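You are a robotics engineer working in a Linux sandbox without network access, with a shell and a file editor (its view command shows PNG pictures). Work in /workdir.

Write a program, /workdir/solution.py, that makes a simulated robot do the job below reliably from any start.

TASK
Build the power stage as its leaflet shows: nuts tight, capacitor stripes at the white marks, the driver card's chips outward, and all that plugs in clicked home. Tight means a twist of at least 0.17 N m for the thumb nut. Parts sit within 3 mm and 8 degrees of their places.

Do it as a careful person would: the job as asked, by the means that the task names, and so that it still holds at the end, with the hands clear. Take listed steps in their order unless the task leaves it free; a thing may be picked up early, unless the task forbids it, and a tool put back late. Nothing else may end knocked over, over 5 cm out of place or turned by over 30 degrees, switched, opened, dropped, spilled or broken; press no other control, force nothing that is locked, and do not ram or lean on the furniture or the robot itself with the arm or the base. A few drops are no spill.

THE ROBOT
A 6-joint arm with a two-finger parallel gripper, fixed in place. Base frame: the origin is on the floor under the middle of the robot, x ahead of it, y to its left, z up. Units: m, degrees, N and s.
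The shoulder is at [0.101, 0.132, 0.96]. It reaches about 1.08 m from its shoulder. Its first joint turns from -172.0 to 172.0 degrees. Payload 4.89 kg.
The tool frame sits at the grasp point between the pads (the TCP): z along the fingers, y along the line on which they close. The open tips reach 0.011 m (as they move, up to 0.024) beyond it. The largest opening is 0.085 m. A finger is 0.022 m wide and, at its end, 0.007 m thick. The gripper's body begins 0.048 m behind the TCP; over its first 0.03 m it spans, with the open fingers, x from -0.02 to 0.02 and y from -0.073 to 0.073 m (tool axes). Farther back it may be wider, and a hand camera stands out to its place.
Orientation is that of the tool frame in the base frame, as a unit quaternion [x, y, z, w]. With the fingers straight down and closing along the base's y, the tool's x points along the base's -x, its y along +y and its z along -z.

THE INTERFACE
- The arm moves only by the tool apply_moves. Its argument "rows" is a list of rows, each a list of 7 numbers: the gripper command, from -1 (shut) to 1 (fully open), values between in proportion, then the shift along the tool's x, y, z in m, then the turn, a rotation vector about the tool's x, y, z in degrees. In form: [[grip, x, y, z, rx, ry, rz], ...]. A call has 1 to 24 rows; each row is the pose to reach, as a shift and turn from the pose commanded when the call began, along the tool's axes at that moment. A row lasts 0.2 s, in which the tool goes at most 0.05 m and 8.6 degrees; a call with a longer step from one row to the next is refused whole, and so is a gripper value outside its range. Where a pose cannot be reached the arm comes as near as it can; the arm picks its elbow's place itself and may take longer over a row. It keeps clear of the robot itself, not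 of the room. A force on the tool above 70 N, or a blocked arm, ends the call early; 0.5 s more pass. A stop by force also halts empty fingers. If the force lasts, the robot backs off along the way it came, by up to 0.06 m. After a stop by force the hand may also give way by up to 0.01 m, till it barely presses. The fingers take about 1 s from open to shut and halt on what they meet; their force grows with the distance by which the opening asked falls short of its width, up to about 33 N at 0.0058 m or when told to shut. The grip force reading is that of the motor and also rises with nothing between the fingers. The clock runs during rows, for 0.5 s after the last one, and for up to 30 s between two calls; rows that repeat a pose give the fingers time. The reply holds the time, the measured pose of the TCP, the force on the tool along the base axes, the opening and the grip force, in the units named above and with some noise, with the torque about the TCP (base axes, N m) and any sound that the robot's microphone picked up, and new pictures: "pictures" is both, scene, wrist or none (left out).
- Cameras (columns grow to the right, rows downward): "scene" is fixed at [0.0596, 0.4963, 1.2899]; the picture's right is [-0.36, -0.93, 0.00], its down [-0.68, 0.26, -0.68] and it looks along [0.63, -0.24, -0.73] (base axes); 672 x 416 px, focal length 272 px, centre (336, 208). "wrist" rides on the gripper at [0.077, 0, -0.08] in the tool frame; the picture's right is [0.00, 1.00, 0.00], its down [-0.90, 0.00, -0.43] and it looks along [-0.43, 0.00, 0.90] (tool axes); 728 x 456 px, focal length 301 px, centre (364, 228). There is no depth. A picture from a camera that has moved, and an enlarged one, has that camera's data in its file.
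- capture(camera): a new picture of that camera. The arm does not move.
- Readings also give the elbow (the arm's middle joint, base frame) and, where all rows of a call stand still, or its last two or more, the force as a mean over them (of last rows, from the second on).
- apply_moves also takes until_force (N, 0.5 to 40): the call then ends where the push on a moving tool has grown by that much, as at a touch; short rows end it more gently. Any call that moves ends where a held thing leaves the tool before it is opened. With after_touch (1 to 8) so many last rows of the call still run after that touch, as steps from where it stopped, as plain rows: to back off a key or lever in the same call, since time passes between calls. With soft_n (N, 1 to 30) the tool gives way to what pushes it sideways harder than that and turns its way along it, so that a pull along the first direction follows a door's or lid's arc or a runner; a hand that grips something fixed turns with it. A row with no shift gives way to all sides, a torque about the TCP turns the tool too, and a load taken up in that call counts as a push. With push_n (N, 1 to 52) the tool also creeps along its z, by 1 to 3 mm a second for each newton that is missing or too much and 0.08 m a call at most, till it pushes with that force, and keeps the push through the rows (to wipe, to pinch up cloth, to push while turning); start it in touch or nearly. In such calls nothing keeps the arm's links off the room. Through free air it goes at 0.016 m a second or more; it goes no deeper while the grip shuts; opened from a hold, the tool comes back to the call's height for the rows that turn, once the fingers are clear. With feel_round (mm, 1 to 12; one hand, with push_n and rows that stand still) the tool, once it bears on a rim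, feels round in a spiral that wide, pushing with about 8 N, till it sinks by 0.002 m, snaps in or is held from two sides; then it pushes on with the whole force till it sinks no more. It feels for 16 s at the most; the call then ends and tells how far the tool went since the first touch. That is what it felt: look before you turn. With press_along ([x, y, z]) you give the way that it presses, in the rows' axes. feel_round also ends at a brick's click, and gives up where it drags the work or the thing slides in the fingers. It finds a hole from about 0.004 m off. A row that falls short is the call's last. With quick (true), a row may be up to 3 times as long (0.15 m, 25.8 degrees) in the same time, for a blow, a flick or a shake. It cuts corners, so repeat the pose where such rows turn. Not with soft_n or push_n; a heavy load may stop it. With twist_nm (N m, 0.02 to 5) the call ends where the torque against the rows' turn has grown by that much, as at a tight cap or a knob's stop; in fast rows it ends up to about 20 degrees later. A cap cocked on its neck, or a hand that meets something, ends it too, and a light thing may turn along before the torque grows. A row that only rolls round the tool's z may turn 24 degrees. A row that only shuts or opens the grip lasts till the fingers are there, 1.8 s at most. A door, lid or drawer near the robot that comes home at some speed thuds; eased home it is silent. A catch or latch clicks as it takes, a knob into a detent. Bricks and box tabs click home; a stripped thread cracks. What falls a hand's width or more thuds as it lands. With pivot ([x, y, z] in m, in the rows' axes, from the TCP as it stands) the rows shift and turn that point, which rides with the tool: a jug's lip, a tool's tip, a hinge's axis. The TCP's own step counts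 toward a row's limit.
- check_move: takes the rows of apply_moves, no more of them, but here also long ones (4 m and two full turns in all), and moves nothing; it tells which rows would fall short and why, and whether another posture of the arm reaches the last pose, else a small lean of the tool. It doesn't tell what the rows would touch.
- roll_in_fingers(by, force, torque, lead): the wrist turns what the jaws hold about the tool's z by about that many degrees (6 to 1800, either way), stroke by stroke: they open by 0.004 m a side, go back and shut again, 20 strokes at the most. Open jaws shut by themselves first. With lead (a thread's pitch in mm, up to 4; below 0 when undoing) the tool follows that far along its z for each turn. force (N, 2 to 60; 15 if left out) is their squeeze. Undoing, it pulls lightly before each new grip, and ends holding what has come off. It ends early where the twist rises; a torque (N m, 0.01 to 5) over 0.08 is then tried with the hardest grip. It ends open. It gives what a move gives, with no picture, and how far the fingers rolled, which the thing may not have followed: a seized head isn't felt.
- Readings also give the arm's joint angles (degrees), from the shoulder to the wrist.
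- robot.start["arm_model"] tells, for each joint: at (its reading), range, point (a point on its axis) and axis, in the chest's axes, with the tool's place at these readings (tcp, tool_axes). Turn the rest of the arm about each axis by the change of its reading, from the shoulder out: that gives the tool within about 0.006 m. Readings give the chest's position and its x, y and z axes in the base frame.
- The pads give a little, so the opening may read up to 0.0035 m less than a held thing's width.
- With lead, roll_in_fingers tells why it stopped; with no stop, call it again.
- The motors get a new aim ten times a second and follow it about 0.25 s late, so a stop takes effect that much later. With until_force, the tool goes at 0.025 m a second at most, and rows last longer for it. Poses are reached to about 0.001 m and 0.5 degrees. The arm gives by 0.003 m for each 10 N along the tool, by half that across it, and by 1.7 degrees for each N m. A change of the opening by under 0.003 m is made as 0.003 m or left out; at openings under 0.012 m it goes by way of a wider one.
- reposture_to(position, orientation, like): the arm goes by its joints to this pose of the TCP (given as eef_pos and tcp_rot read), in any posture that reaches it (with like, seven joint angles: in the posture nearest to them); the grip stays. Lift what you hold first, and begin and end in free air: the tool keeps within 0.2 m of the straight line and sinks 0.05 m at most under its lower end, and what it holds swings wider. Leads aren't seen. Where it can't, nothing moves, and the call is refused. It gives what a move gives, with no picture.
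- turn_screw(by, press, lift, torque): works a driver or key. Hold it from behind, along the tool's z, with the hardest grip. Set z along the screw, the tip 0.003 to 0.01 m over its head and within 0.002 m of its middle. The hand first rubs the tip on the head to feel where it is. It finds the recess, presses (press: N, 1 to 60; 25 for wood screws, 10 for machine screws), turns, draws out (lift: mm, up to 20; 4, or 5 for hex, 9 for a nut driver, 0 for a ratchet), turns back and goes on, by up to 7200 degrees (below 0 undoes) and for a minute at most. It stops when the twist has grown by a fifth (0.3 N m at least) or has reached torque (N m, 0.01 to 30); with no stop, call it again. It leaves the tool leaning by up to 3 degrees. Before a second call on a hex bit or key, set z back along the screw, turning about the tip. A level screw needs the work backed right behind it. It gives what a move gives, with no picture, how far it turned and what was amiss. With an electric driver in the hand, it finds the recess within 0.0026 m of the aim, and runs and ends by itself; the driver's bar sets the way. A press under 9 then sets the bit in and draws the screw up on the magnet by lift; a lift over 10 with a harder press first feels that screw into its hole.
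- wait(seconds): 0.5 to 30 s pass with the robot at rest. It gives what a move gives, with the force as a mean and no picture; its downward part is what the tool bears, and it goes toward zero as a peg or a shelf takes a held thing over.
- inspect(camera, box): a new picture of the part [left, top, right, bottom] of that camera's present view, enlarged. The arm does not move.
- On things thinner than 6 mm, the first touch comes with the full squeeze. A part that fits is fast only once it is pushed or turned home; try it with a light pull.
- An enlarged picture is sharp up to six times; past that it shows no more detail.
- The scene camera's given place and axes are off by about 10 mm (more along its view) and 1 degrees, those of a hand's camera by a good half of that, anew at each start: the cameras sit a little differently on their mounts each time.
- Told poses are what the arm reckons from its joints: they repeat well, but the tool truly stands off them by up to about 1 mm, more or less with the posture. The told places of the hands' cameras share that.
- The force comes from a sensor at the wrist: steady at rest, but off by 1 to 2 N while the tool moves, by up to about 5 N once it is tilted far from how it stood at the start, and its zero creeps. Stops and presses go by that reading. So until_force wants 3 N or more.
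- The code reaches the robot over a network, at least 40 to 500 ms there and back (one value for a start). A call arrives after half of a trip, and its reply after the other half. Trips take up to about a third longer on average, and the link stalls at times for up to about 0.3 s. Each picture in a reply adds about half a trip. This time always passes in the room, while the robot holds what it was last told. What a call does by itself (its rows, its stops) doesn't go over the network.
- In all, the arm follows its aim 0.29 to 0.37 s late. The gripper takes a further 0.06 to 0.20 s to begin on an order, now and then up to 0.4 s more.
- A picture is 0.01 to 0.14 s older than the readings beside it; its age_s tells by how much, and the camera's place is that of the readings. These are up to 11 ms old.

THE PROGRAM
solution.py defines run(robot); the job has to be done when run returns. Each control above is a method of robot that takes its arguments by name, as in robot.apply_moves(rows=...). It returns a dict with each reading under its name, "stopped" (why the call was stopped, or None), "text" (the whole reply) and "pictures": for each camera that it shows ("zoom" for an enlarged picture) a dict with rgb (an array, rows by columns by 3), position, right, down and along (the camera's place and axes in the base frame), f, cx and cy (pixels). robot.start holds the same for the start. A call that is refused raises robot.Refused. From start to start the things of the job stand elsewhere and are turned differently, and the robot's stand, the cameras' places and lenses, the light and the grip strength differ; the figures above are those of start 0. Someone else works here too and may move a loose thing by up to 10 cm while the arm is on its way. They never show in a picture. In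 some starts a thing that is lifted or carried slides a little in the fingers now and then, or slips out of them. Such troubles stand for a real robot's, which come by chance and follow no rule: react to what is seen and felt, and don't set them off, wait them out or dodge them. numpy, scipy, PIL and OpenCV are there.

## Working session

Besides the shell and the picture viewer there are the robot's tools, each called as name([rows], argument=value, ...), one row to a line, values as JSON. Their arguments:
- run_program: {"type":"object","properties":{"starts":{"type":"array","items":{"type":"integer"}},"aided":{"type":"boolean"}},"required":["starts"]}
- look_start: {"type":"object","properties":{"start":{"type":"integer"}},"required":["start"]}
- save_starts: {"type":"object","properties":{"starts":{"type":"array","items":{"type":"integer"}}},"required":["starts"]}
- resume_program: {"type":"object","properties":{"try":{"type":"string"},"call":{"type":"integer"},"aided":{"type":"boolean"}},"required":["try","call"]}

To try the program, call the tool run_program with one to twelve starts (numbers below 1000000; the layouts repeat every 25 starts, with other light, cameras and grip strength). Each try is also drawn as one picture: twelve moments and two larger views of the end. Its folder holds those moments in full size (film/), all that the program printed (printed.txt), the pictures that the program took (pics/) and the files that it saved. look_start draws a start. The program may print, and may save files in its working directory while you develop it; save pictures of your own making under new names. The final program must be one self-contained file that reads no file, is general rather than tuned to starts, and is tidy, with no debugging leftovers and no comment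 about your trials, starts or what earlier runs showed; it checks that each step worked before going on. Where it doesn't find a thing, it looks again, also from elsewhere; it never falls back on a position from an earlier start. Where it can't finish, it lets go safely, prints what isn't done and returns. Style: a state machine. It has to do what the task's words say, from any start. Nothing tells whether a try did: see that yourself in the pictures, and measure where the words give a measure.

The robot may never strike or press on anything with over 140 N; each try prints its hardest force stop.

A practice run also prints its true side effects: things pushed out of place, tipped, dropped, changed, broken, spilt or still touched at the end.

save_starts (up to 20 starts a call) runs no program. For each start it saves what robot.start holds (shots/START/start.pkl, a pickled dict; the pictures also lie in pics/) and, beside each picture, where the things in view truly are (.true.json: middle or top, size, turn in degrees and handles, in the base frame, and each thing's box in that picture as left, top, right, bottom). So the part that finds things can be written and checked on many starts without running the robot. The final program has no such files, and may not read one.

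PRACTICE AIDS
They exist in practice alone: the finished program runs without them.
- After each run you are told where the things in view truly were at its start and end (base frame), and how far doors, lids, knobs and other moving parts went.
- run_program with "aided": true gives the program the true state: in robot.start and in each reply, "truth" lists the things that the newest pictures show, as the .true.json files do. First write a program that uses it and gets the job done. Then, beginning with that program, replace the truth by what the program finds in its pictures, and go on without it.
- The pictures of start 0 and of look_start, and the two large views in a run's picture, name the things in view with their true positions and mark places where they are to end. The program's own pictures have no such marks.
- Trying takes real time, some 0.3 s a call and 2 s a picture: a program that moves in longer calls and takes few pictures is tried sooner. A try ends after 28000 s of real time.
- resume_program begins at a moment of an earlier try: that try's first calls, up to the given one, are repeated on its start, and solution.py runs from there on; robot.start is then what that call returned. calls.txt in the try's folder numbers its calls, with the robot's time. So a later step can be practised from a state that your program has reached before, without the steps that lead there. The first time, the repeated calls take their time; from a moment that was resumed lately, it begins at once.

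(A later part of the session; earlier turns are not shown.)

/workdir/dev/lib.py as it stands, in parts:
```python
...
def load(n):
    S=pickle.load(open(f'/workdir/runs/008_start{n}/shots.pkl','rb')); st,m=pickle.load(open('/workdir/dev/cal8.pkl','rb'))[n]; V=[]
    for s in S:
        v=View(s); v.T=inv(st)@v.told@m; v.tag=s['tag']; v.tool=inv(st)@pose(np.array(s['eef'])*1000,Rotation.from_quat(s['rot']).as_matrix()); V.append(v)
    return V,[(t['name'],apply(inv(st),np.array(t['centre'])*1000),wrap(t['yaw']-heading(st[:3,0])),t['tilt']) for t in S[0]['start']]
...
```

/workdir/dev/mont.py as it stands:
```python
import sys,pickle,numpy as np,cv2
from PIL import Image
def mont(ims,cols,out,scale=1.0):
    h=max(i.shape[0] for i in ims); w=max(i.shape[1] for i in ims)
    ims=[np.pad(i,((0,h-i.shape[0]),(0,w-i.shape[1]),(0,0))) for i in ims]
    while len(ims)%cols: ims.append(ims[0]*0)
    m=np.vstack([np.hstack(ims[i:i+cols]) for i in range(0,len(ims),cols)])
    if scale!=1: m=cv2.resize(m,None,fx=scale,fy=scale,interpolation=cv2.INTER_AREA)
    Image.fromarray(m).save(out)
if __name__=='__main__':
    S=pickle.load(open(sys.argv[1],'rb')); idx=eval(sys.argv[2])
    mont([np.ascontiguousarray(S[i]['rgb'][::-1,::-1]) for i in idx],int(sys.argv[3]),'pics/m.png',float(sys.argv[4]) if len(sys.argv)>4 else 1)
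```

```bash
cd /workdir; cat src/e_find.py src/f_hand.py
```

```text
# ---------------------------------------------------------------- fitting by colour

SHADES = 44


def shade_cells(rgb):
    """Index into a table over all colours, with finer steps in the dark."""
    cell = (np.clip(rgb / 256, 0, 0.999) ** 0.75 * SHADES).astype(int)
    return (cell[..., 0] * SHADES + cell[..., 1]) * SHADES + cell[..., 2]


def colour_table(light):
    """How likely each cell is for each colour, under a light that scales red, green and blue."""
    rng, table, count = np.random.default_rng(0), [], 20000
    shade, tint = rng.normal(size=(count, 1)), np.exp(rng.normal(0, 0.015, (count, 3)))
    glare, wash = rng.exponential(1, (count, 1)), rng.random((count, 1))
    for *rgb, spread, sheen in COLOURS.values():
        drawn = np.hypot(rgb * tint * np.maximum(1 + spread * shade, 0.1), sheen * glare) * light
        top = drawn.max(1, keepdims=True)
        drawn += (top - drawn) * np.clip((top - 163) / 320, 0, 1) * wash
        drawn = np.minimum(drawn, 203 + 52 * np.tanh(np.maximum(drawn - 203, 0) / 52))
        counts = np.bincount(shade_cells(drawn), minlength=SHADES ** 3).astype(np.float32) / count
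        table.append(ndimage.gaussian_filter(counts.reshape((SHADES,) * 3), 0.7).ravel())
    table[COLOUR_INDEX["other"]] = np.mean(table[1:], axis=0)
    return np.column_stack(table) + 1e-7


def lighting(rgb, expected):
    """The light in a picture, judged by the known surfaces in it."""
    ratios = [rgb[expected == COLOUR_INDEX["board"]] / (150, 143, 120), rgb[expected == COLOUR_INDEX["table"]] / (77, 105, 138)]
    if sum(map(len, ratios)) < 1500:
        ratios.append(rgb[expected == COLOUR_INDEX["metal"]] / (170, 171, 170))
    ratios = np.vstack(ratios) + 0.01
    level = ratios.mean(1)
    plain = np.abs(np.log(ratios / level[:, None])).max(1) < 0.15
    if plain.sum() < 200:
        return np.ones(3)
    return np.median(ratios[plain] / level[plain, None], axis=0) * np.percentile(level[plain], 60)


class Evidence:
    """For each pixel of a view, how much better each colour explains it than the known bodies do."""

    def __init__(self, view, known):
        self.view = view
        self.depth, expected = view.render(known)
        if view.likelihood is None:
            rgb = cv2.resize(view.rgb, expected.shape[::-1], interpolation=cv2.INTER_AREA)
            view.likelihood = colour_table(lighting(rgb, expected))[shade_cells(rgb)]
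        prior = cv2.blur(np.eye(len(COLOURS), dtype=np.float32)[expected], (3, 3)) + 0.01
        self.gain = np.clip(np.log(view.likelihood / (prior * view.likelihood).sum(2, keepdims=True)), -3, 3)

    def weigh(self, shape, R, p, count, focus):
        """The evidence for the shape at each of the poses R, p, and the area on which it rests (mm2 at the focus)."""
        view = self.view
        points, _, colours, _ = shape.skin
        toward = np.einsum("nji,nj->ni", R, view.eye - p) - shape.middle
        area = shape.exposure[(toward @ DIRECTIONS.T).argmax(1), :count] * max(len(points) / count, 1)
        turn = (view.T[:3, :3].T @ R).astype(np.float32)
        seen = (turn @ points[:count].T) + ((p - view.eye) @ view.T[:3, :3]).astype(np.float32)[:, :, None]
        depth = np.maximum(seen[:, 2], 20)
        rows, columns = self.depth.shape
        column, row = [(seen[:, k] / depth * (view.f / 2) + np.float32(view.principal[k] / 2 + 0.25)).astype(np.int32) for k in (0, 1)]
        inside = (column > 0) & (column < columns) & (row > 0) & (row < rows)
        pixel = (row * columns + column) * inside
        area *= inside * (depth < self.depth.ravel()[pixel] + 6) * (np.float32(view.project(focus)[1]) / depth) ** 2
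        return (area * self.gain.ravel()[pixel * len(COLOURS) + colours[:count]]).sum(1), area.sum(1)

    def blobs(self, colours, width):
        """Pixels at the middles of patches of these colours, about so many mm wide, the plainest first."""
        strength = np.maximum(self.gain[..., [COLOUR_INDEX[c] for c in colours]].max(2), 0) * (self.depth > 150)
        size = width * self.view.f / 2 / np.median(self.depth)
        strength = cv2.GaussianBlur(strength, (0, 0), size / 3) - 0.8 * cv2.blur(strength, (int(5 * size),) * 2)
        rows, columns = np.nonzero((strength == ndimage.maximum_filter(strength, int(size) + 2)) & (strength > 0.5))
        return [(strength[r, c], np.array([2 * c + 0.5, 2 * r + 0.5])) for r, c in zip(rows, columns)]


def ground_level(points):
    """The height of the table, the board or the chassis under the points."""
    x, y = points[..., 0], points[..., 1]
    level = np.where((np.abs(x) < 430) & (np.abs(y + 35) < 165), 0, TABLE_TOP)
    level = np.where((np.abs(x) < 190) & (np.abs(y) < 82), np.where(x > 2, PCB_TOP, 4), level)
    return np.where((np.abs(x + 75) < 70) & (np.abs(y) < 56), SINK_TOP, level)


def clearance(shape, R, p):
    """How far the shape floats over the ground at each of the poses."""
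    points = shape.corners[::1 + len(shape.corners) // 40] @ R.transpose(0, 2, 1) + p[:, None]
    return (points[..., 2] - ground_level(points)).min(1)


QUARTER_TURNS = Rotation.create_group("O").as_matrix()


class Search:
    """Looks for one kind of part in a few views, among the bodies that are known already."""

    def __init__(self, kind, views, known):
        self.kind, self.shape, self.views = kind, KINDS[kind].shape, views
        self.evidence = [Evidence(view, known) for view in views]
        self.rng = np.random.default_rng(0)

    def merit(self, R, p, focus, count=2000):
        evidence, area = np.sum([e.weigh(self.shape, R, p, count, focus) for e in self.evidence], axis=0)
        lift = clearance(self.shape, R, p)
        return evidence - area * np.minimum(0.03 * np.maximum(lift - 9, 0) + 0.1 * np.maximum(-lift - 2, 0), 0.8), area

    def seeds(self, most):
        """Places worth a search."""
        found, places = [], []
        for e in self.evidence:
            for strength, pixel in e.blobs(*KINDS[self.kind].mark):
                behind = e.view.eye + e.view.rays(pixel) * lookup(e.depth, pixel)
                found.append((strength, e.view.on_level(pixel, np.clip(behind[2], TABLE_TOP, 80) + 15)))
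        for _, place in sorted(found, key=lambda f: -f[0]):
            if within_bench(place) and all(np.linalg.norm(place - other) > 18 for other in places):
                places.append(place)
        return places[:most]

    def climb(self, R, centre, focus, schedule):
        """Improves the best of the poses by ever smaller random steps; returns them, the best first."""
        middle, rng = self.shape.middle, self.rng
        for keep, children, step, count in schedule:
            R, centre = np.repeat(R[:keep], children, 0), np.repeat(centre[:keep], children, 0)
            size = step * rng.random((len(R), 1)) * (np.arange(len(R))[:, None] % children > 0)
            turn = rng.normal(size=(len(R), 3)) * size * 1.5 / np.maximum(self.shape.levers, 12)
            R = R @ Rotation.from_rotvec(turn * (rng.random(turn.shape) < 0.6)).as_matrix()
            centre = centre + rng.normal(size=centre.shape) * size * (rng.random(centre.shape) < 0.6)
            merit = self.merit(R, centre - R @ middle, focus, count)[0].reshape(-1, children)
            best = (merit.argmax(1) + np.arange(len(merit)) * children)[np.argsort(-merit.max(1))]
            R, centre = R[best], centre[best]
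        return R, centre

    def rough(self, place, tries=2000):
        """Bodies near the place that suit the colours, the best first."""
        rng, shape = self.rng, self.shape
        turn = Rotation.from_euler("ZX", np.column_stack([rng.uniform(0, 7, tries), rng.normal(0, 0.15, tries)]))
        R = turn.as_matrix() @ QUARTER_TURNS[rng.integers(0, 24, tries)]
        marked = shape.skin[0][np.isin(shape.skin[2], [COLOUR_INDEX[c] for c in KINDS[self.kind].mark[0]])]
        anchor = (marked[rng.integers(0, len(marked), tries)] + marked.mean(0)) / 2
        p = place + rng.normal(0, 3, (tries, 3)) - np.einsum("nij,nj->ni", R, anchor)
        p[:, 2] -= clearance(shape, R, p)
        order = np.argsort(-self.merit(R, p, place, 160)[0])
        R, centre = R[order], (p + R @ shape.middle)[order]
        R, centre = self.climb(R, centre, place, [(40, 10, 6, 160)] * 3 + [(16, 16, 4, 300)] * 3 + [(6, 20, 2.5, 600)] * 3)
        return [Body(shape, pose(c - r @ shape.middle, r)) for r, c in zip(R, centre)]

    def rate(self, body):
        """Notes on the body the share of its edges that were met and how well its colours agree."""
        body.edges = fit_edges(body, self.views, [e.depth for e in self.evidence], (0.7,))
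        merit, area = self.merit(body.T[None, :3, :3], body.T[None, :3, 3], body.centre)
        body.area, body.colour = area[0], merit[0] / max(area[0], 1)
        body.score = (merit[0] + 4 * body.edges * area[0])
        return body

    def refine(self, body, reaches=(2.5, 2, 1.5, 1.5, 1, 1, 0.7, 0.5)):
        fit_edges(body, self.views, [e.depth for e in self.evidence], reaches)
        return self.rate(body)

    def best(self, place):
        """The best fit near the place, with its lookalike poses tried as well."""
        bodies = self.rough(place)
        body = max((self.refine(b, (3, 2, 1.5, 1)) for b in bodies[:3]), key=lambda b: b.score)
        R = body.T[:3, :3] @ KINDS[self.kind].lookalikes
        R, centre = self.climb(R, np.tile(body.centre, (len(R), 1)), place, [(len(R), 16, 2, 600)] * 3)
        rivals = [Body(self.shape, pose(c - r @ self.shape.middle, r)) for r, c in zip(R, centre)][:6]
        return max((self.refine(b) for b in [body, *rivals]), key=lambda b: b.score)


def within_bench(place):
    return abs(place[0]) < 640 and TABLE_EDGE - 10 < place[1] < 280


# ---------------------------------------------------------------- the hand and its room

OPEN = 85.2


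def tip_reach(opening):
    """How far the fingertips reach beyond the TCP."""
    return float(np.sqrt(57 ** 2 - (opening / 2 - 6.5) ** 2) - 33)


@lru_cache(512)
def hand_boxes(opening):
    """Low and high corners of boxes round the hand's +y half: fingertip, finger, knuckle, palm, body, camera, wrist."""
    tip, y = tip_reach(opening), opening / 2
    return np.array([[(-11, y, tip - 9), (11, y + 7, tip)], [(-11, y, tip - 40), (11, y + 11.5, tip - 9)],
                     [(-14, y, -48), (14, y + 29, tip - 40)], [(-20, -1, -78), (20, 45 + y * 2 / 3, -48)],
                     [(-38, -1, -150), (38, 60, -78)], [(20, -1, -118), (94, 30, -68)], [(-44, -1, -285), (44, 44, -150)]])


@lru_cache(512)
def hand_corners(opening):
    shares = np.array([(i, j, k) for i in (0, 1) for j in (0, 1) for k in (0, 0.5, 1)])
    half = np.vstack([low + shares * (high - low) for low, high in hand_boxes(opening)])
    return np.vstack([half, half * (1, -1, 1)])


@lru_cache(128)
def fingers_shape(opening):
    return Shape([box((low[0] - 1, high[0] + 1), (side * low[1], side * (high[1] + 2)), (low[2], high[2]), "black")
                  for low, high in hand_boxes(opening)[:4] for side in (-1, 1)])


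def hand_distance(points, opening):
    """The least distance of points in the tool frame from each box of the hand."""
    points = np.column_stack([points[:, 0], np.abs(points[:, 1]), points[:, 2]])
    boxes = hand_boxes(opening)[:, :, None]
    outside = np.maximum(np.maximum(boxes[:, 0] - points, points - boxes[:, 1]), 0)
    return np.sqrt(np.einsum("bpk,bpk->bp", outside, outside).min(1, initial=1e6))


def skyline(points):
    """The height to stay above: the ground, the leaflet, and the strips beside and behind the board where cloths lie."""
    x, y = points[..., 0], points[..., 1]
    leaflet = np.where((np.abs(x) < 255) & (y > 143), np.minimum(2.2 * (y - 143), 340), TABLE_TOP)
    cloths = np.where(y > 200, np.where(x < 0, 110, 40), np.where(x < -512, 45, TABLE_TOP))
    return np.maximum(ground_level(points), np.maximum(leaflet, cloths))


class Room:
    """The things that the hand, and what it carries, must keep clear of."""

    def __init__(self, bodies):
        points = np.vstack([apply(body.T, body.shape.cloud) for body in bodies])
        self.points = points[points[:, 2] > ground_level(points) + 0.5]
        rim = [(x, y, 0) for x in range(-430, 431, 4) for y in (-200, 130)] + [(x, y, 0) for x in (-430, 430) for y in range(-200, 131, 4)]
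        edges = CHASSIS.shape.edges[0][:, :3]
        self.points = np.vstack([self.points, rim, edges[edges[:, 2] > 1]])

    def near(self, corners, margin):
        return self.points[((self.points > corners.min(0) - margin) & (self.points < corners.max(0) + margin)).all(1)]

    def hand_clearance(self, T, opening, most=10):
        corners = apply(T, hand_corners(opening))
        above = (corners[:, 2] - skyline(corners)).min()
        if above <= 0:
            return above
        low = corners[corners[:, 2] < 180]
        points = self.near(low, most + 30) if len(low) else self.points[:0]
        return min(above, most, hand_distance(apply(inv(T), points), opening).min())

    def body_clearance(self, body, most=10, standing=False):
        corners = apply(body.T, body.shape.corners)
        points = self.near(corners, most)
        above = most if standing else (corners[:, 2] - skyline(corners)).min()
        return min(above, body.distance(points).min(initial=most))
```

```bash
cd /workdir; cat src/g_arm.py src/h_eyes.py dev/e2.py dev/lib.py
```

```text
# ---------------------------------------------------------------- the arm

class Trouble(Exception):
    """A step did not work."""


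def line(A, B, step=45.0):
    """Poses on the straight way from A to B, without A."""
    far, turn = gap(A, B)
    count = int(np.ceil(max(far / step, turn / 7.5, 1e-6)))
    return [blend(A, B, (k + 1) / count) for k in range(count)]


def backed(T, by):
    """The tool pose so far back along its fingers."""
    return shifted(T, -by * T[:3, 2])


class Arm:
    """The robot, driven in the station frame."""

    def __init__(self, robot):
        self.robot, self.reply, self.kinematics = robot, robot.start, Kinematics(robot.start)
        self.station, self.mount = np.eye(4), np.eye(4)
        self.camera = inv(self.tool) @ View(robot.start["pictures"]["wrist"]).told
        self.asked, self.heard = OPEN, ""

    @property
    def tool(self):
        told = pose(np.array(self.reply["eef_pos"]) * 1000, Rotation.from_quat(self.reply["tcp_rot"]).as_matrix())
        return inv(self.station) @ told

    @property
    def opening(self):
        return float(np.clip(round(self.reply["grip_width"] * 1000), 0, OPEN))

    @property
    def force(self):
        return self.station[:3, :3].T @ self.reply["contact_force"]

    def outward(self, place):
        """The level direction from the robot to the place."""
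        return unit((place - apply(inv(self.station), self.kinematics.origin)) * (1, 1, 0))

    def joints(self, T, spare=1.0):
        """The joint angles for a tool pose; None where the arm would be at its limits or the wrist among things."""
        solved = self.kinematics.solve(self.station @ T)
        if solved is None:
            return None
        q, wrist = solved[0], apply(inv(self.station), solved[1][1:]) + (0, 55, -55)
        margins = np.array([3, 3, 14, 3, 3, 5]) * spare
        limits = self.kinematics.limits
        if (q < limits[:, 0] + margins).any() or (q > limits[:, 1] - margins).any() or abs(q[4] - 90) > 72 - 6 * spare:
            return None
        return q if (wrist[:, 2] > skyline(wrist)).all() else None

    def note(self, reply):
        self.reply = reply
        self.heard += str(reply.get("sound") or "")

    def run(self, poses, **options):
        """Goes through the poses; returns why the robot stopped early, or None."""
        start, grip = self.tool, float(np.clip(2 * self.asked / OPEN - 1, -1, 1))
        for first in range(0, len(poses), 24):
            steps = [inv(start) @ T for T in poses[first:first + 24]]
            rows = [[grip, *(step[:3, 3] / 1000).tolist(), *rotvec(step[:3, :3]).tolist()] for step in steps]
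            self.note(self.robot.apply_moves(rows=rows, **options))
            if self.reply["stopped"]:
                return self.reply["stopped"]
            start = start @ steps[-1]
        return None

    def follow(self, poses):
        stopped = self.run(poses)
        if stopped:
            raise Trouble(f"the arm was stopped: {stopped}")

    def move(self, T, step=20.0):
        self.follow(line(self.tool, T, step))

    def settle(self, T, within=0.25):
        """Moves to the pose and corrects what the arm falls short of it."""
        for _ in range(4):
            far, turn = gap(self.tool, T)
            if far < within and turn < within:
                break
            self.follow(line(self.tool, T, 12) + [T])

    def feel(self, T, force, step=4.0):
        """Moves toward the pose until the push has grown by the force; tells whether something was met."""
        return bool(self.run(line(self.tool, T, step), until_force=force))

    def grip(self, opening):
        self.asked = opening
        self.run([self.tool] * 2)

    def leg(self, A, B, curved):
        """Poses from A to B, turning by the joints and on a straight line unless curved; None if out of reach."""
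        ends = [self.kinematics.solve(self.station @ T) for T in (A, B)]
        if None in ends:
            return None
        first, last = ends[0][0], ends[1][0]
        count = int(max(gap(A, B)[0] / 45, gap(A, B)[1] / 8)) + 1
        while True:
            shares = np.arange(1, count + 1) / count
            poses = [inv(self.station) @ self.kinematics.forward(first + (last - first) * s) for s in shares]
            if not curved:
                poses = [pose(A[:3, 3] + (B[:3, 3] - A[:3, 3]) * s, T[:3, :3]) for s, T in zip(shares, poses)]
            far, turn = np.max([gap(*pair) for pair in zip([A] + poses, poses)], axis=0)
            if far < 47 and turn < 8.2:
                return poses if all(self.joints(T, 0.3) is not None for T in poses) else None
            count = int(count * max(far / 46, turn / 8.1)) + 1

    def raised(self, T, height):
        """The pose lifted to the height, and drawn in toward the robot as far as its reach demands."""
        lifted = shifted(T, Z * max(height - T[2, 3], 0))
        for inward in range(0, 121, 15):
            drawn = shifted(lifted, -inward * self.outward(T[:3, 3]))
            if self.joints(drawn, 0.6) is not None:
                return drawn
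        return lifted

    def route(self, goal, room, held=None):
        """The lowest clear way to the goal: up, across and down. Held is a body in the tool frame."""
        def clear(T):
            return room.hand_clearance(T, self.opening, 20) >= 20 and \
                (held is None or room.body_clearance(Body(held.shape, T @ held.T), 15) >= 15)

        start = self.tool
        for height in (0, 70, 100, 130, 160, 200, 250, 320):
            A, B = self.raised(start, height), self.raised(goal, height)
            for curved in (False, True) if clear(B) else ():
                across = self.leg(A, B, curved)
                if across and (clear(A) or height > 150) and all(map(clear, across[::-1])):
                    up = line(start, A, 35) + [A] if gap(start, A)[0] > 0.1 else []
                    return up + across + [B] + (line(B, goal, 30) if gap(B, goal)[0] > 0.1 else [])
        raise Trouble("no clear way for the arm")

    def travel(self, goal, room, held=None):
        self.follow(self.route(goal, room, held))

    def aim(self, target, toward, slant, distance, row):
        """The tool pose from which the target shows in that row of the picture, seen looking in a level direction."""
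        along = toward * np.sin(np.radians(slant)) - Z * np.cos(np.radians(slant))
        view = pose(target - distance * along, frame(toward + Z * np.tan(np.radians(slant)), along))
        return view @ pose(R=rot(X, -np.degrees(np.arctan((228 - row) / 301)))) @ inv(self.camera @ self.mount)

    def picture(self, zoom, row, column=364):
        half = np.array([364, 228]) / zoom
        corners = np.round([column - half[0], row - half[1], column + half[0], row + half[1]]).astype(int)
        view = View(self.robot.inspect(camera="wrist", box=corners.tolist())["pictures"]["zoom"])
        view.T = inv(self.station) @ view.told @ self.mount
        view.hand = [Body(fingers_shape(self.opening), self.tool)]
        return view


# ---------------------------------------------------------------- finding the chassis

BOARD_HEIGHT = 750.0
PCB_MIDDLE = np.array([94.0, 0, PCB_TOP])


def green_patches(view, level):
    """Rectangles (middle, heading of the long side) of green that could be the circuit board, the likeliest first."""
    red, green, blue = cv2.split(cv2.blur(view.rgb.astype(np.float32), (2, 2)))
    mask = ((green > 1.3 * red + 5) & (green > 1.12 * blue + 3)).astype(np.uint8)
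    size = max(3, int(view.f / 50))
    count, labels, stats, _ = cv2.connectedComponentsWithStats(cv2.morphologyEx(mask, cv2.MORPH_CLOSE, np.ones((size, size))))
    found = []
    for label in np.flatnonzero(stats[1:, cv2.CC_STAT_AREA] > 60) + 1:
        points = view.on_level(np.argwhere(labels == label)[:, ::-1], level)
        middle, sides, turn = cv2.minAreaRect(points[:, :2].astype(np.float32))
        misfit = np.abs(np.log((np.sort(sides) + 1) / (156, 184))).sum()
        if misfit < 1.2 and 400 < np.hypot(*middle) < 1200:
            found.append((misfit, np.array([*middle, level]), turn + 90 * (sides[0] < sides[1])))
    return [patch[1:] for patch in sorted(found, key=lambda patch: patch[0])]


def station_at(middle, turn):
    return pose(middle, rot(Z, turn)) @ pose(-PCB_MIDDLE)


def chassis_in(view, guess=None):
    """The chassis' pose in the base frame as one view shows it, or None. The view is left standing in the station frame."""
    view.T, view.hand = view.told, []
    guesses = [] if guess is None else [guess]
    for middle, turn in green_patches(view, BOARD_HEIGHT + PCB_TOP)[:2]:
        guesses += [station_at(middle, turn + quarter) for quarter in (0, 180, 90, 270)]
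    best = (0.38, None)
    for shift in ((0, 0, 0), (12, 0, 0), (-12, 0, 0), (0, 12, 0), (0, -12, 0)):
        for T in guesses:
            body = Body(CHASSIS.shape, T @ pose(shift))
            if fit_edges(body, [view], reaches=(12, 10, 8, 6, 6, 4, 3, 2, 2)) > 0.5:
                best = max(best, (fit_edges(body, [view]), body.T), key=lambda pair: pair[0])
            if best[0] > 0.45:
                break
        if best[1] is not None:
            view.T = inv(best[1]) @ view.told
            return best[1]
    return None
import pickle
SH=[]
def run(robot):
    arm=Arm(robot); room=Room([BENCH,CHASSIS]); t=__import__('time').time
    sc=View(robot.start['pictures']['scene']); P=green_patches(sc,768); print(P)
    mid=P[0][0]; arm.station=station_at(mid,heading(mid)-90)
    arm.travel(arm.aim(PCB_MIDDLE,Y,15,420,150),room)
    v=arm.picture(1.7,150); t0=t(); T=chassis_in(v); print('chassis',T[:3,3],heading(T[:3,0]),t()-t0)
    arm.station=pose(T[:3,3],rot(Z,heading(T[:3,0]))); views=[v]
    for az,sl in ((75,25),(0,50),(-75,25),(0,10)):
        arm.travel(arm.aim(np.array([10,0,20.]),rot(Z,az)@Y,sl,330,150),room)
        v=arm.picture(1.7,150); t0=t()
        if chassis_in(v,v.told@inv(v.T)) is not None: views.append(v)
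        else: print('miss')
        arm.station,arm.mount,e=calibrate(views,arm.station,arm.mount); print(np.round(arm.station[:3,3],1),np.round(arm.mount[:3,3],1),round(e,2),round(t()-t0,1))
    for x in (-440,-220,0,220,440):
        p=np.array([x,-45,0.]); arm.travel(arm.aim(p,unit(Y+arm.outward(p)),15,500,150),room); v=arm.picture(1.7,150)
        SH.append(dict(rgb=v.rgb,f=v.f,pr=v.principal,T=v.T,tool=arm.tool,w=arm.opening))
    pickle.dump((SH,arm.station,robot.start.get('truth')),open('survey.pkl','wb'))
    g=shifted(arm.tool,[-30,0,-40])
    for k in range(4):
        arm.follow(line(arm.tool,g,12)+[g]); print('err',np.round(arm.tool[:3,3]-g[:3,3],2),round(gap(arm.tool,g)[1],2))
    arm.grip(40); print(arm.reply['text'],arm.reply.keys())
import os; os.environ["OMP_NUM_THREADS"]=os.environ["OPENBLAS_NUM_THREADS"]="1"
import glob,pickle,sys,time,os
for _f in sorted(glob.glob('/workdir/src/*.py')): exec(compile(open(_f).read(),_f,'exec'))
from PIL import Image
sys.path.insert(0,'/workdir/dev')
from mont import mont
np.set_printoptions(suppress=True,linewidth=170,precision=2)
RUNS=(0,2,3,4,5,7,8,9,13,15,16,17)
def over(v,bs,depth=None,sc=1,col=(255,0,255)):
    im=cv2.resize(v.rgb,None,fx=sc,fy=sc,interpolation=cv2.INTER_CUBIC)
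    for b in bs:
        for p in v.project(apply(b.T,Outline(v,b,depth).rows[:,:3]))[0]: cv2.circle(im,(int(((p[0]+.5)*sc-.5)*16),int(((p[1]+.5)*sc-.5)*16)),14,col,-1,cv2.LINE_AA,4)
    return np.ascontiguousarray(im[::-1,::-1])
def ortho(v,o,ex,ey,xr,yr,res=5,tick=10):
    xs=np.arange(xr[0],xr[1],1/res); ys=np.arange(yr[1],yr[0],-1/res)
    P=np.array(o)+xs[None,:,None]*np.array(ex)+ys[:,None,None]*np.array(ey)
    uv=v.project(P)[0].astype(np.float32)
    im=cv2.remap(v.rgb,uv[...,0],uv[...,1],cv2.INTER_CUBIC)
    ov=im.copy()
    for x in range(int(np.ceil(xr[0]/tick))*tick,int(xr[1]),tick):
        k=round((x-xr[0])*res); cv2.line(ov,(k,0),(k,im.shape[0]),(255,0,255),1); cv2.putText(im,str(x),(k+2,11),0,.4,(255,255,0),1); cv2.putText(ov,str(x),(k+2,11),0,.4,(255,255,0),1)
    for y in range(int(np.ceil(yr[0]/tick))*tick,int(yr[1]),tick):
        k=round((yr[1]-y)*res); cv2.line(ov,(0,k),(im.shape[1],k),(255,0,255),1); cv2.putText(im,str(y),(2,k-2),0,.4,(255,255,0),1); cv2.putText(ov,str(y),(2,k-2),0,.4,(255,255,0),1)
    return cv2.addWeighted(im,.6,ov,.4,0)
def load(n):
    S=pickle.load(open(f'/workdir/runs/008_start{n}/shots.pkl','rb')); st,m=pickle.load(open('/workdir/dev/cal8.pkl','rb'))[n]; V=[]
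    for s in S:
        v=View(s); v.T=inv(st)@v.told@m; v.tag=s['tag']; v.tool=inv(st)@pose(np.array(s['eef'])*1000,Rotation.from_quat(s['rot']).as_matrix()); V.append(v)
    return V,[(t['name'],apply(inv(st),np.array(t['centre'])*1000),wrap(t['yaw']-heading(st[:3,0])),t['tilt']) for t in S[0]['start']]
KN=['plate','module','plate','module','fan','nut','nut','nut','nut','red bar','blue bar','capacitor','capacitor','capacitor','transformer','relay']
```

```bash
cd /workdir; ls start0/pics pics runs/008_start0 runs/008_start0/* | head -80; cat dev/t_find.py dev/mont.py; python3 -c "
import pickle
s=pickle.load(open('runs/009_start1/survey.pkl','rb'))
for t in s[2]: print(t)
"
```

```text
runs/008_start0/calls.txt
runs/008_start0/film.png
runs/008_start0/printed.txt
runs/008_start0/shots.pkl
runs/008_start0/solution.py

pics:
fix.png
leaf.png
m.png
m0.png
m1.png

runs/008_start0:
calls.txt
film
film.png
pics
printed.txt
shots.pkl
solution.py

runs/008_start0/film:
00_0s.png
01_14s.png
02_22s.png
03_35s.png
04_41s.png
05_55s.png
06_61s.png
07_78s.png
08_85s.png
09_98s.png
10_104s.png
11_114s.png

runs/008_start0/pics:
000_scene.json
000_scene.png
000_wrist.json
000_wrist.png
003_zoom.json
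003_zoom.png
006_zoom.json
006_zoom.png
010_zoom.json
010_zoom.png
012_zoom.json
012_zoom.png
015_zoom.json
015_zoom.png
017_zoom.json
017_zoom.png
020_zoom.json
020_zoom.png
022_zoom.json
022_zoom.png
025_zoom.json
025_zoom.png
027_zoom.json
027_zoom.png
030_zoom.json
030_zoom.png
032_zoom.json
032_zoom.png
035_zoom.json
035_zoom.png
037_zoom.json
037_zoom.png
040_zoom.json
040_zoom.png
042_zoom.json
042_zoom.png
045_zoom.json
045_zoom.png
047_zoom.json
047_zoom.png
050_zoom.json
050_zoom.png
052_zoom.json
exec(open('/workdir/dev/lib.py').read())
from multiprocessing import Pool
def job(n):
    V,th=load(n); res=[]; txt=''
    for i in (1,2,4,5,6,8,10,11,12,13,14,15):
        vs=[v for v in V if v.tag==str(i)]
        if len(vs)<2: continue
        t=time.time(); S=Search(KN[i],vs,[BENCH,CHASSIS]); t1=time.time()-t
        sd=sorted(S.seeds(8),key=lambda p:np.linalg.norm(p-th[i][1]))
        if not sd: txt+=f'{n} {i} NO SEED\n'; sd=[th[i][1]]
        b=S.best(sd[0]); e=np.linalg.norm(b.centre-th[i][1]); tilt=angle(b.T[:3,2],Z)
        bad=bool(e>3 or (abs(tilt-th[i][3])>4 and KN[i] not in ('fan','plate')))
        if bad or len(sys.argv)>1: txt+='%d %2d %-11s seed %.0f err %.1f tilt %.0f/%d edges %.2f col %.2f t %.1f %.1f %s\n'%(n,i,KN[i],np.linalg.norm(sd[0]-th[i][1]),e,tilt,th[i][3],b.edges,b.colour,t1,time.time()-t,'BAD'*bad)
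        res.append((n,i,b.T,bad,b.edges,b.colour,over(vs[0],[b])[60:396,170:558]))
    return res,txt
if __name__=='__main__':
    with Pool(2) as P: R=P.map(job,eval(sys.argv[1]) if len(sys.argv)>1 else RUNS)
    print(''.join(t for _,t in R)); R=sum((r for r,_ in R),[])
    pickle.dump(R,open('dev/fits.pkl','wb'))
    for k in sorted(set(KN)):
        a=np.array([r[4:6] for r in R if KN[r[1]]==k and not r[3]])
        if len(a): print(k,len(a),'edges',np.percentile(a[:,0],[0,50,100]),'colour',np.percentile(a[:,1],[0,50,100]))
    ims=[r[6] for r in R if r[3]]
    if ims: mont(ims[:25],5,'pics/m.png')
import sys,pickle,numpy as np,cv2
from PIL import Image
def mont(ims,cols,out,scale=1.0):
    h=max(i.shape[0] for i in ims); w=max(i.shape[1] for i in ims)
    ims=[np.pad(i,((0,h-i.shape[0]),(0,w-i.shape[1]),(0,0))) for i in ims]
    while len(ims)%cols: ims.append(ims[0]*0)
    m=np.vstack([np.hstack(ims[i:i+cols]) for i in range(0,len(ims),cols)])
    if scale!=1: m=cv2.resize(m,None,fx=scale,fy=scale,interpolation=cv2.INTER_AREA)
    Image.fromarray(m).save(out)
if __name__=='__main__':
    S=pickle.load(open(sys.argv[1],'rb')); idx=eval(sys.argv[2])
    mont([np.ascontiguousarray(S[i]['rgb'][::-1,::-1]) for i in idx],int(sys.argv[3]),'pics/m.png',float(sys.argv[4]) if len(sys.argv)>4 else 1)
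{'name': 'pink insulator plate', 'centre': [0.507, 0.691, 0.759], 'size': [0.038, 0.1, 0.002], 'yaw': -45.0, 'tilt': 0, 'foot_top_z': [0.758, 0.76]}
{'name': 'white switching module', 'centre': [0.342, 0.571, 0.769], 'size': [0.034, 0.094, 0.038], 'yaw': -145.0, 'tilt': 0, 'foot_top_z': [0.75, 0.788]}
{'name': 'pink insulator plate', 'centre': [0.454, 0.744, 0.759], 'size': [0.038, 0.1, 0.002], 'yaw': -45.0, 'tilt': 0, 'foot_top_z': [0.758, 0.76]}
{'name': 'white switching module', 'centre': [0.267, 0.658, 0.769], 'size': [0.034, 0.094, 0.038], 'yaw': 145.0, 'tilt': 0, 'foot_top_z': [0.75, 0.788]}
{'name': 'small square fan', 'centre': [0.411, 0.818, 0.78], 'size': [0.025, 0.06, 0.06], 'yaw': -89.0, 'tilt': 0, 'foot_top_z': [0.75, 0.81]}
{'name': 'thumb nut', 'centre': [0.404, 0.496, 0.76], 'size': [0.025, 0.025, 0.041], 'yaw': -102.0, 'tilt': 77, 'foot_top_z': [0.74, 0.779]}
{'name': 'thumb nut', 'centre': [0.456, 0.455, 0.76], 'size': [0.025, 0.025, 0.041], 'yaw': -106.0, 'tilt': 77, 'foot_top_z': [0.74, 0.779]}
{'name': 'thumb nut', 'centre': [0.479, 0.385, 0.756], 'size': [0.025, 0.025, 0.041], 'yaw': -133.0, 'tilt': 102, 'foot_top_z': [0.74, 0.773]}
{'name': 'thumb nut', 'centre': [0.568, 0.405, 0.76], 'size': [0.025, 0.025, 0.041], 'yaw': 10.0, 'tilt': 76, 'foot_top_z': [0.739, 0.781]}
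{'name': 'red bus bar', 'centre': [0.663, 0.302, 0.766], 'size': [0.142, 0.014, 0.02], 'yaw': -45.0, 'tilt': 0, 'foot_top_z': [0.756, 0.776]}
{'name': 'blue bus bar', 'centre': [0.631, 0.27, 0.766], 'size': [0.142, 0.014, 0.02], 'yaw': -45.0, 'tilt': 0, 'foot_top_z': [0.756, 0.776]}
{'name': 'striped capacitor', 'centre': [0.698, 0.164, 0.767], 'size': [0.035, 0.035, 0.05], 'yaw': 119.0, 'tilt': 89, 'foot_top_z': [0.745, 0.789]}
{'name': 'striped capacitor', 'centre': [0.791, 0.146, 0.775], 'size': [0.035, 0.035, 0.05], 'yaw': -10.0, 'tilt': 0, 'foot_top_z': [0.75, 0.8]}
{'name': 'striped capacitor', 'centre': [0.871, 0.107, 0.768], 'size': [0.035, 0.035, 0.05], 'yaw': 174.0, 'tilt': 90, 'foot_top_z': [0.744, 0.791]}
{'name': 'main transformer', 'centre': [0.825, 0.252, 0.778], 'size': [0.056, 0.046, 0.056], 'yaw': -33.0, 'tilt': 0, 'foot_top_z': [0.75, 0.806]}
{'name': 'orange start relay', 'centre': [0.801, 0.064, 0.761], 'size': [0.028, 0.022, 0.03], 'yaw': -65.0, 'tilt': 90, 'foot_top_z': [0.75, 0.772]}
```

View /workdir/start0/pics/000_scene.png

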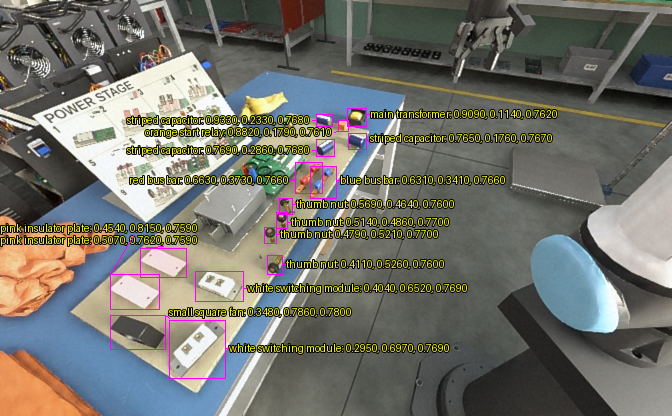

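View /workdir/pics/leaf.png

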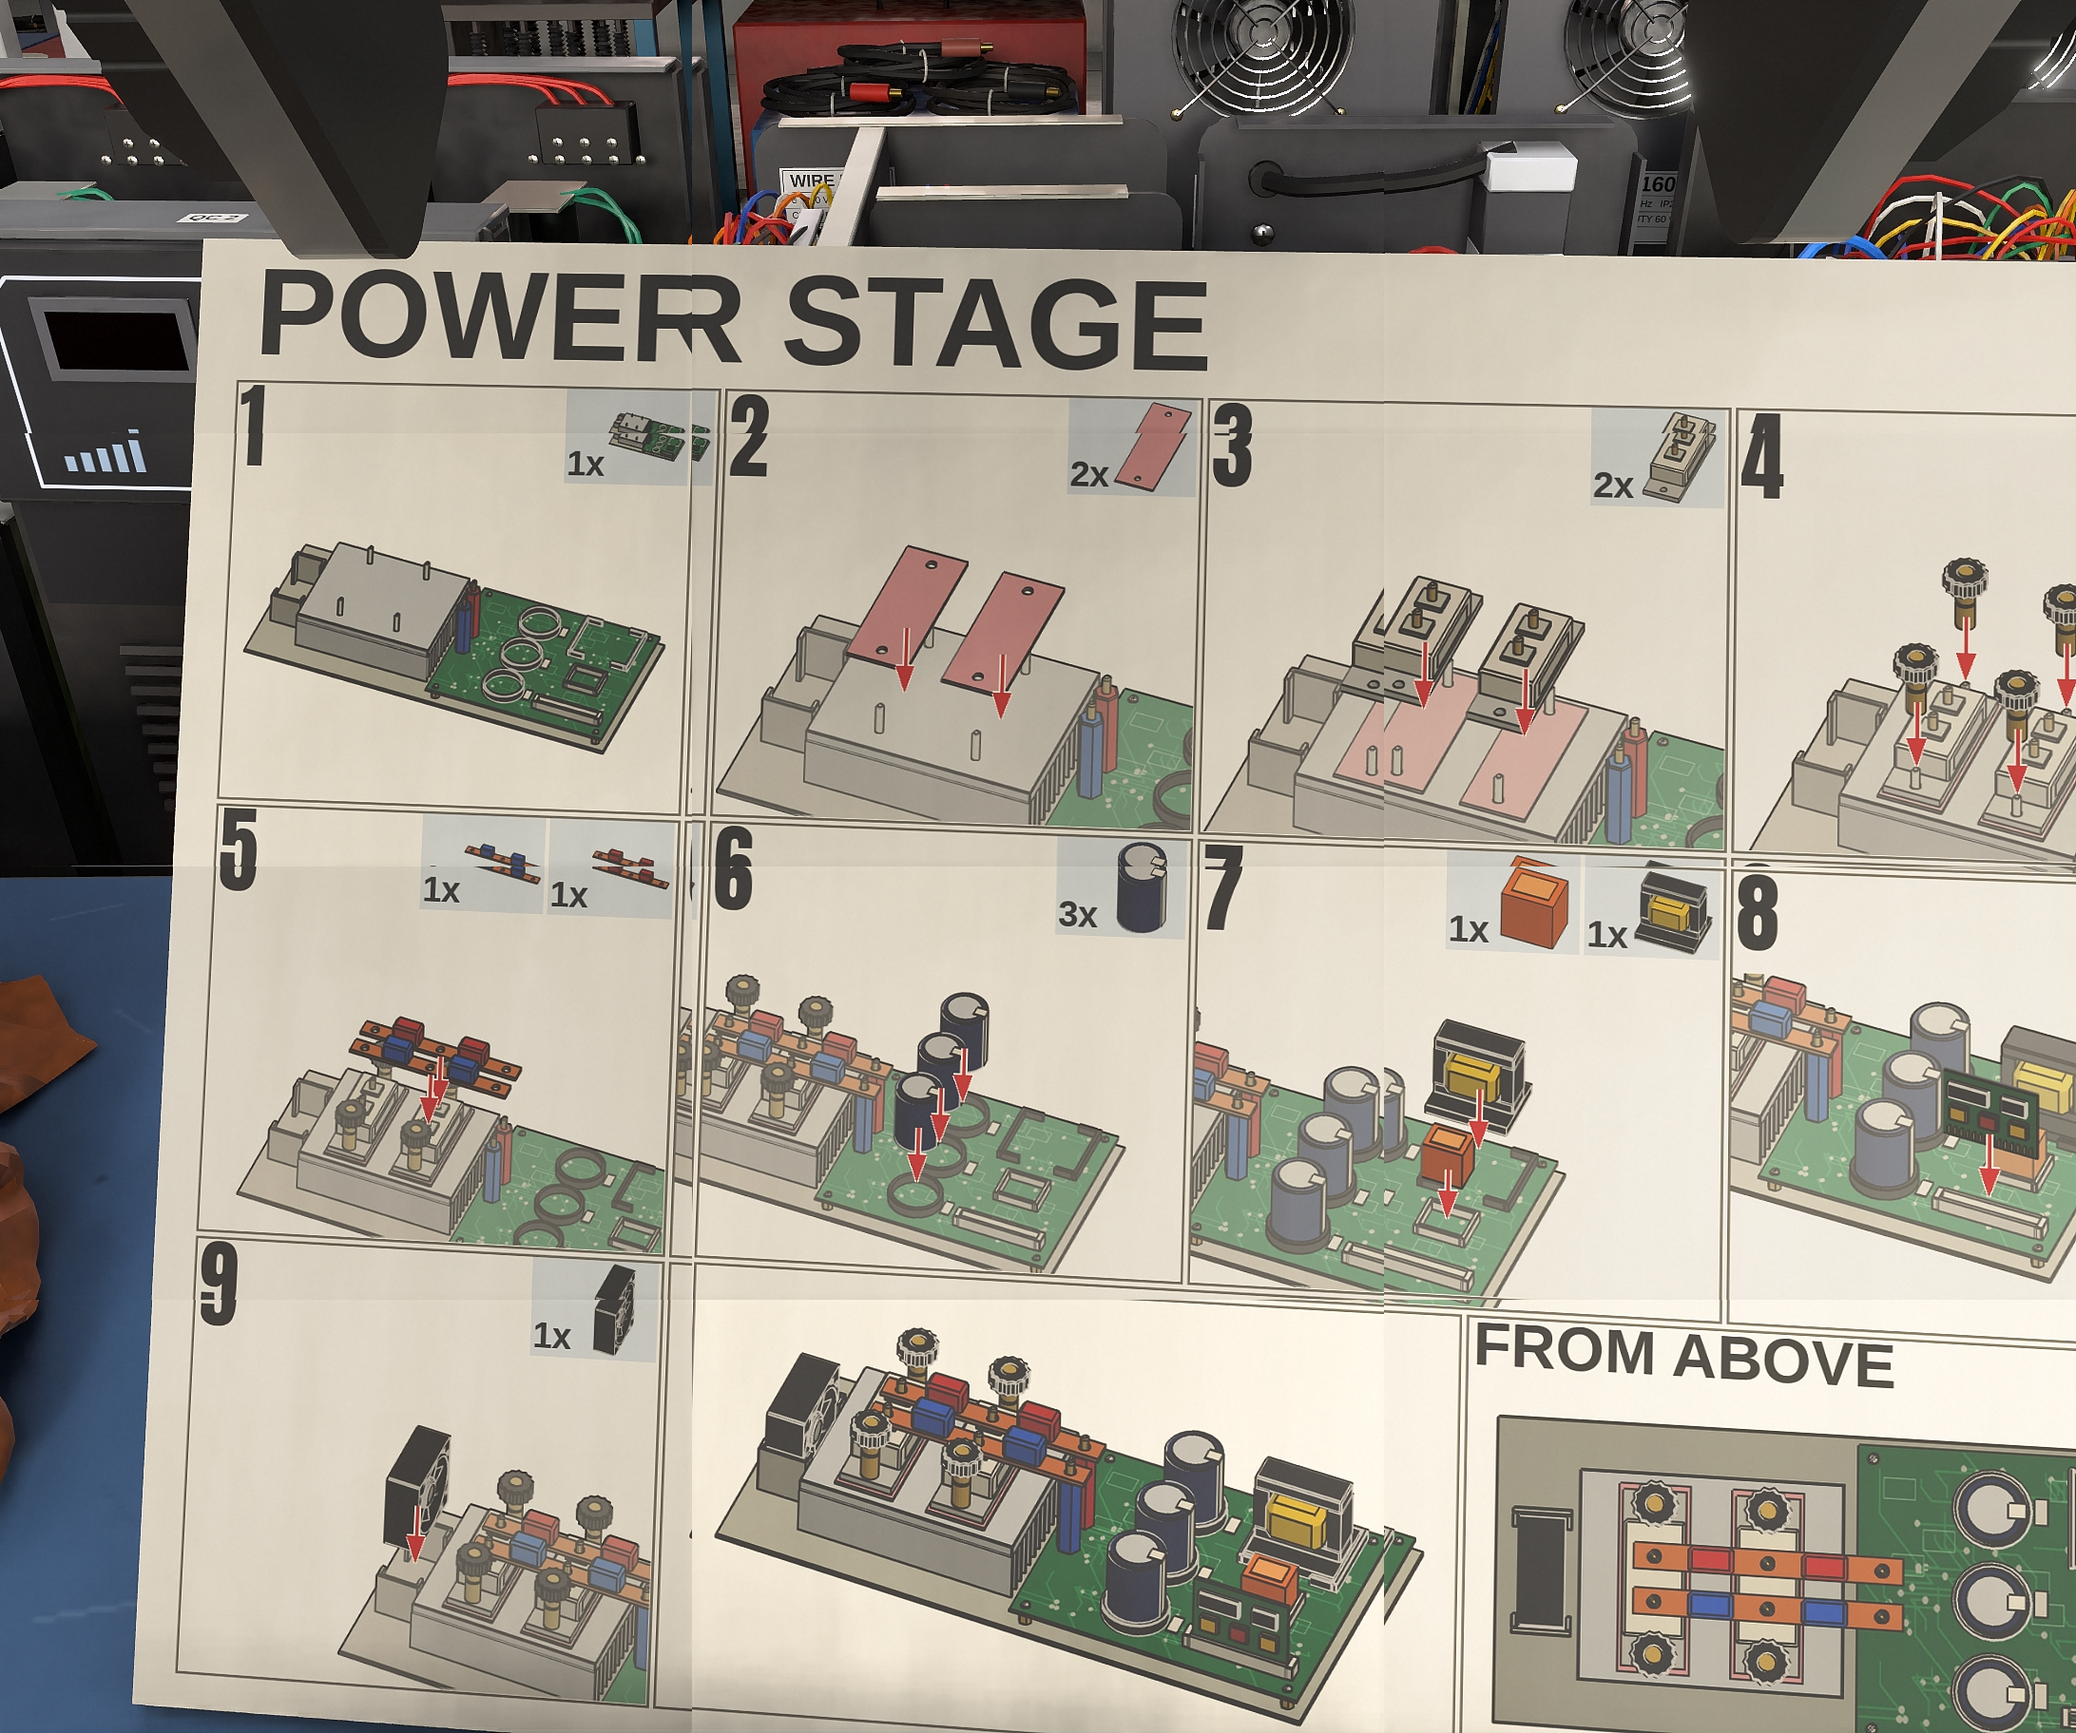

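```bash
cd /workdir; python3 -c "
exec(open('dev/lib.py').read())
S,st,th=pickle.load(open('runs/009_start4/survey.pkl','rb'))
mont([np.ascontiguousarray(s['rgb'][::-1,::-1]) for s in S],2,'pics/m.png')
"; cat runs/010_start6/calls.txt | head -20; cat runs/010_start6/printed.txt | head -30
```

```text
1 2.8 s apply_moves
2 3.7 s apply_moves
3 4.5 s apply_moves
4 5.3 s apply_moves
5 8.9 s wait
6 9.8 s apply_moves
7 10.6 s apply_moves
8 11.5 s apply_moves
9 12.3 s apply_moves
10 13.2 s apply_moves
11 14.0 s apply_moves
12 14.9 s apply_moves
13 15.7 s apply_moves
14 16.6 s apply_moves
15 17.4 s apply_moves
16 18.3 s apply_moves
17 19.1 s apply_moves
18 20.0 s apply_moves
19 20.8 s apply_moves
20 21.7 s apply_moves
```

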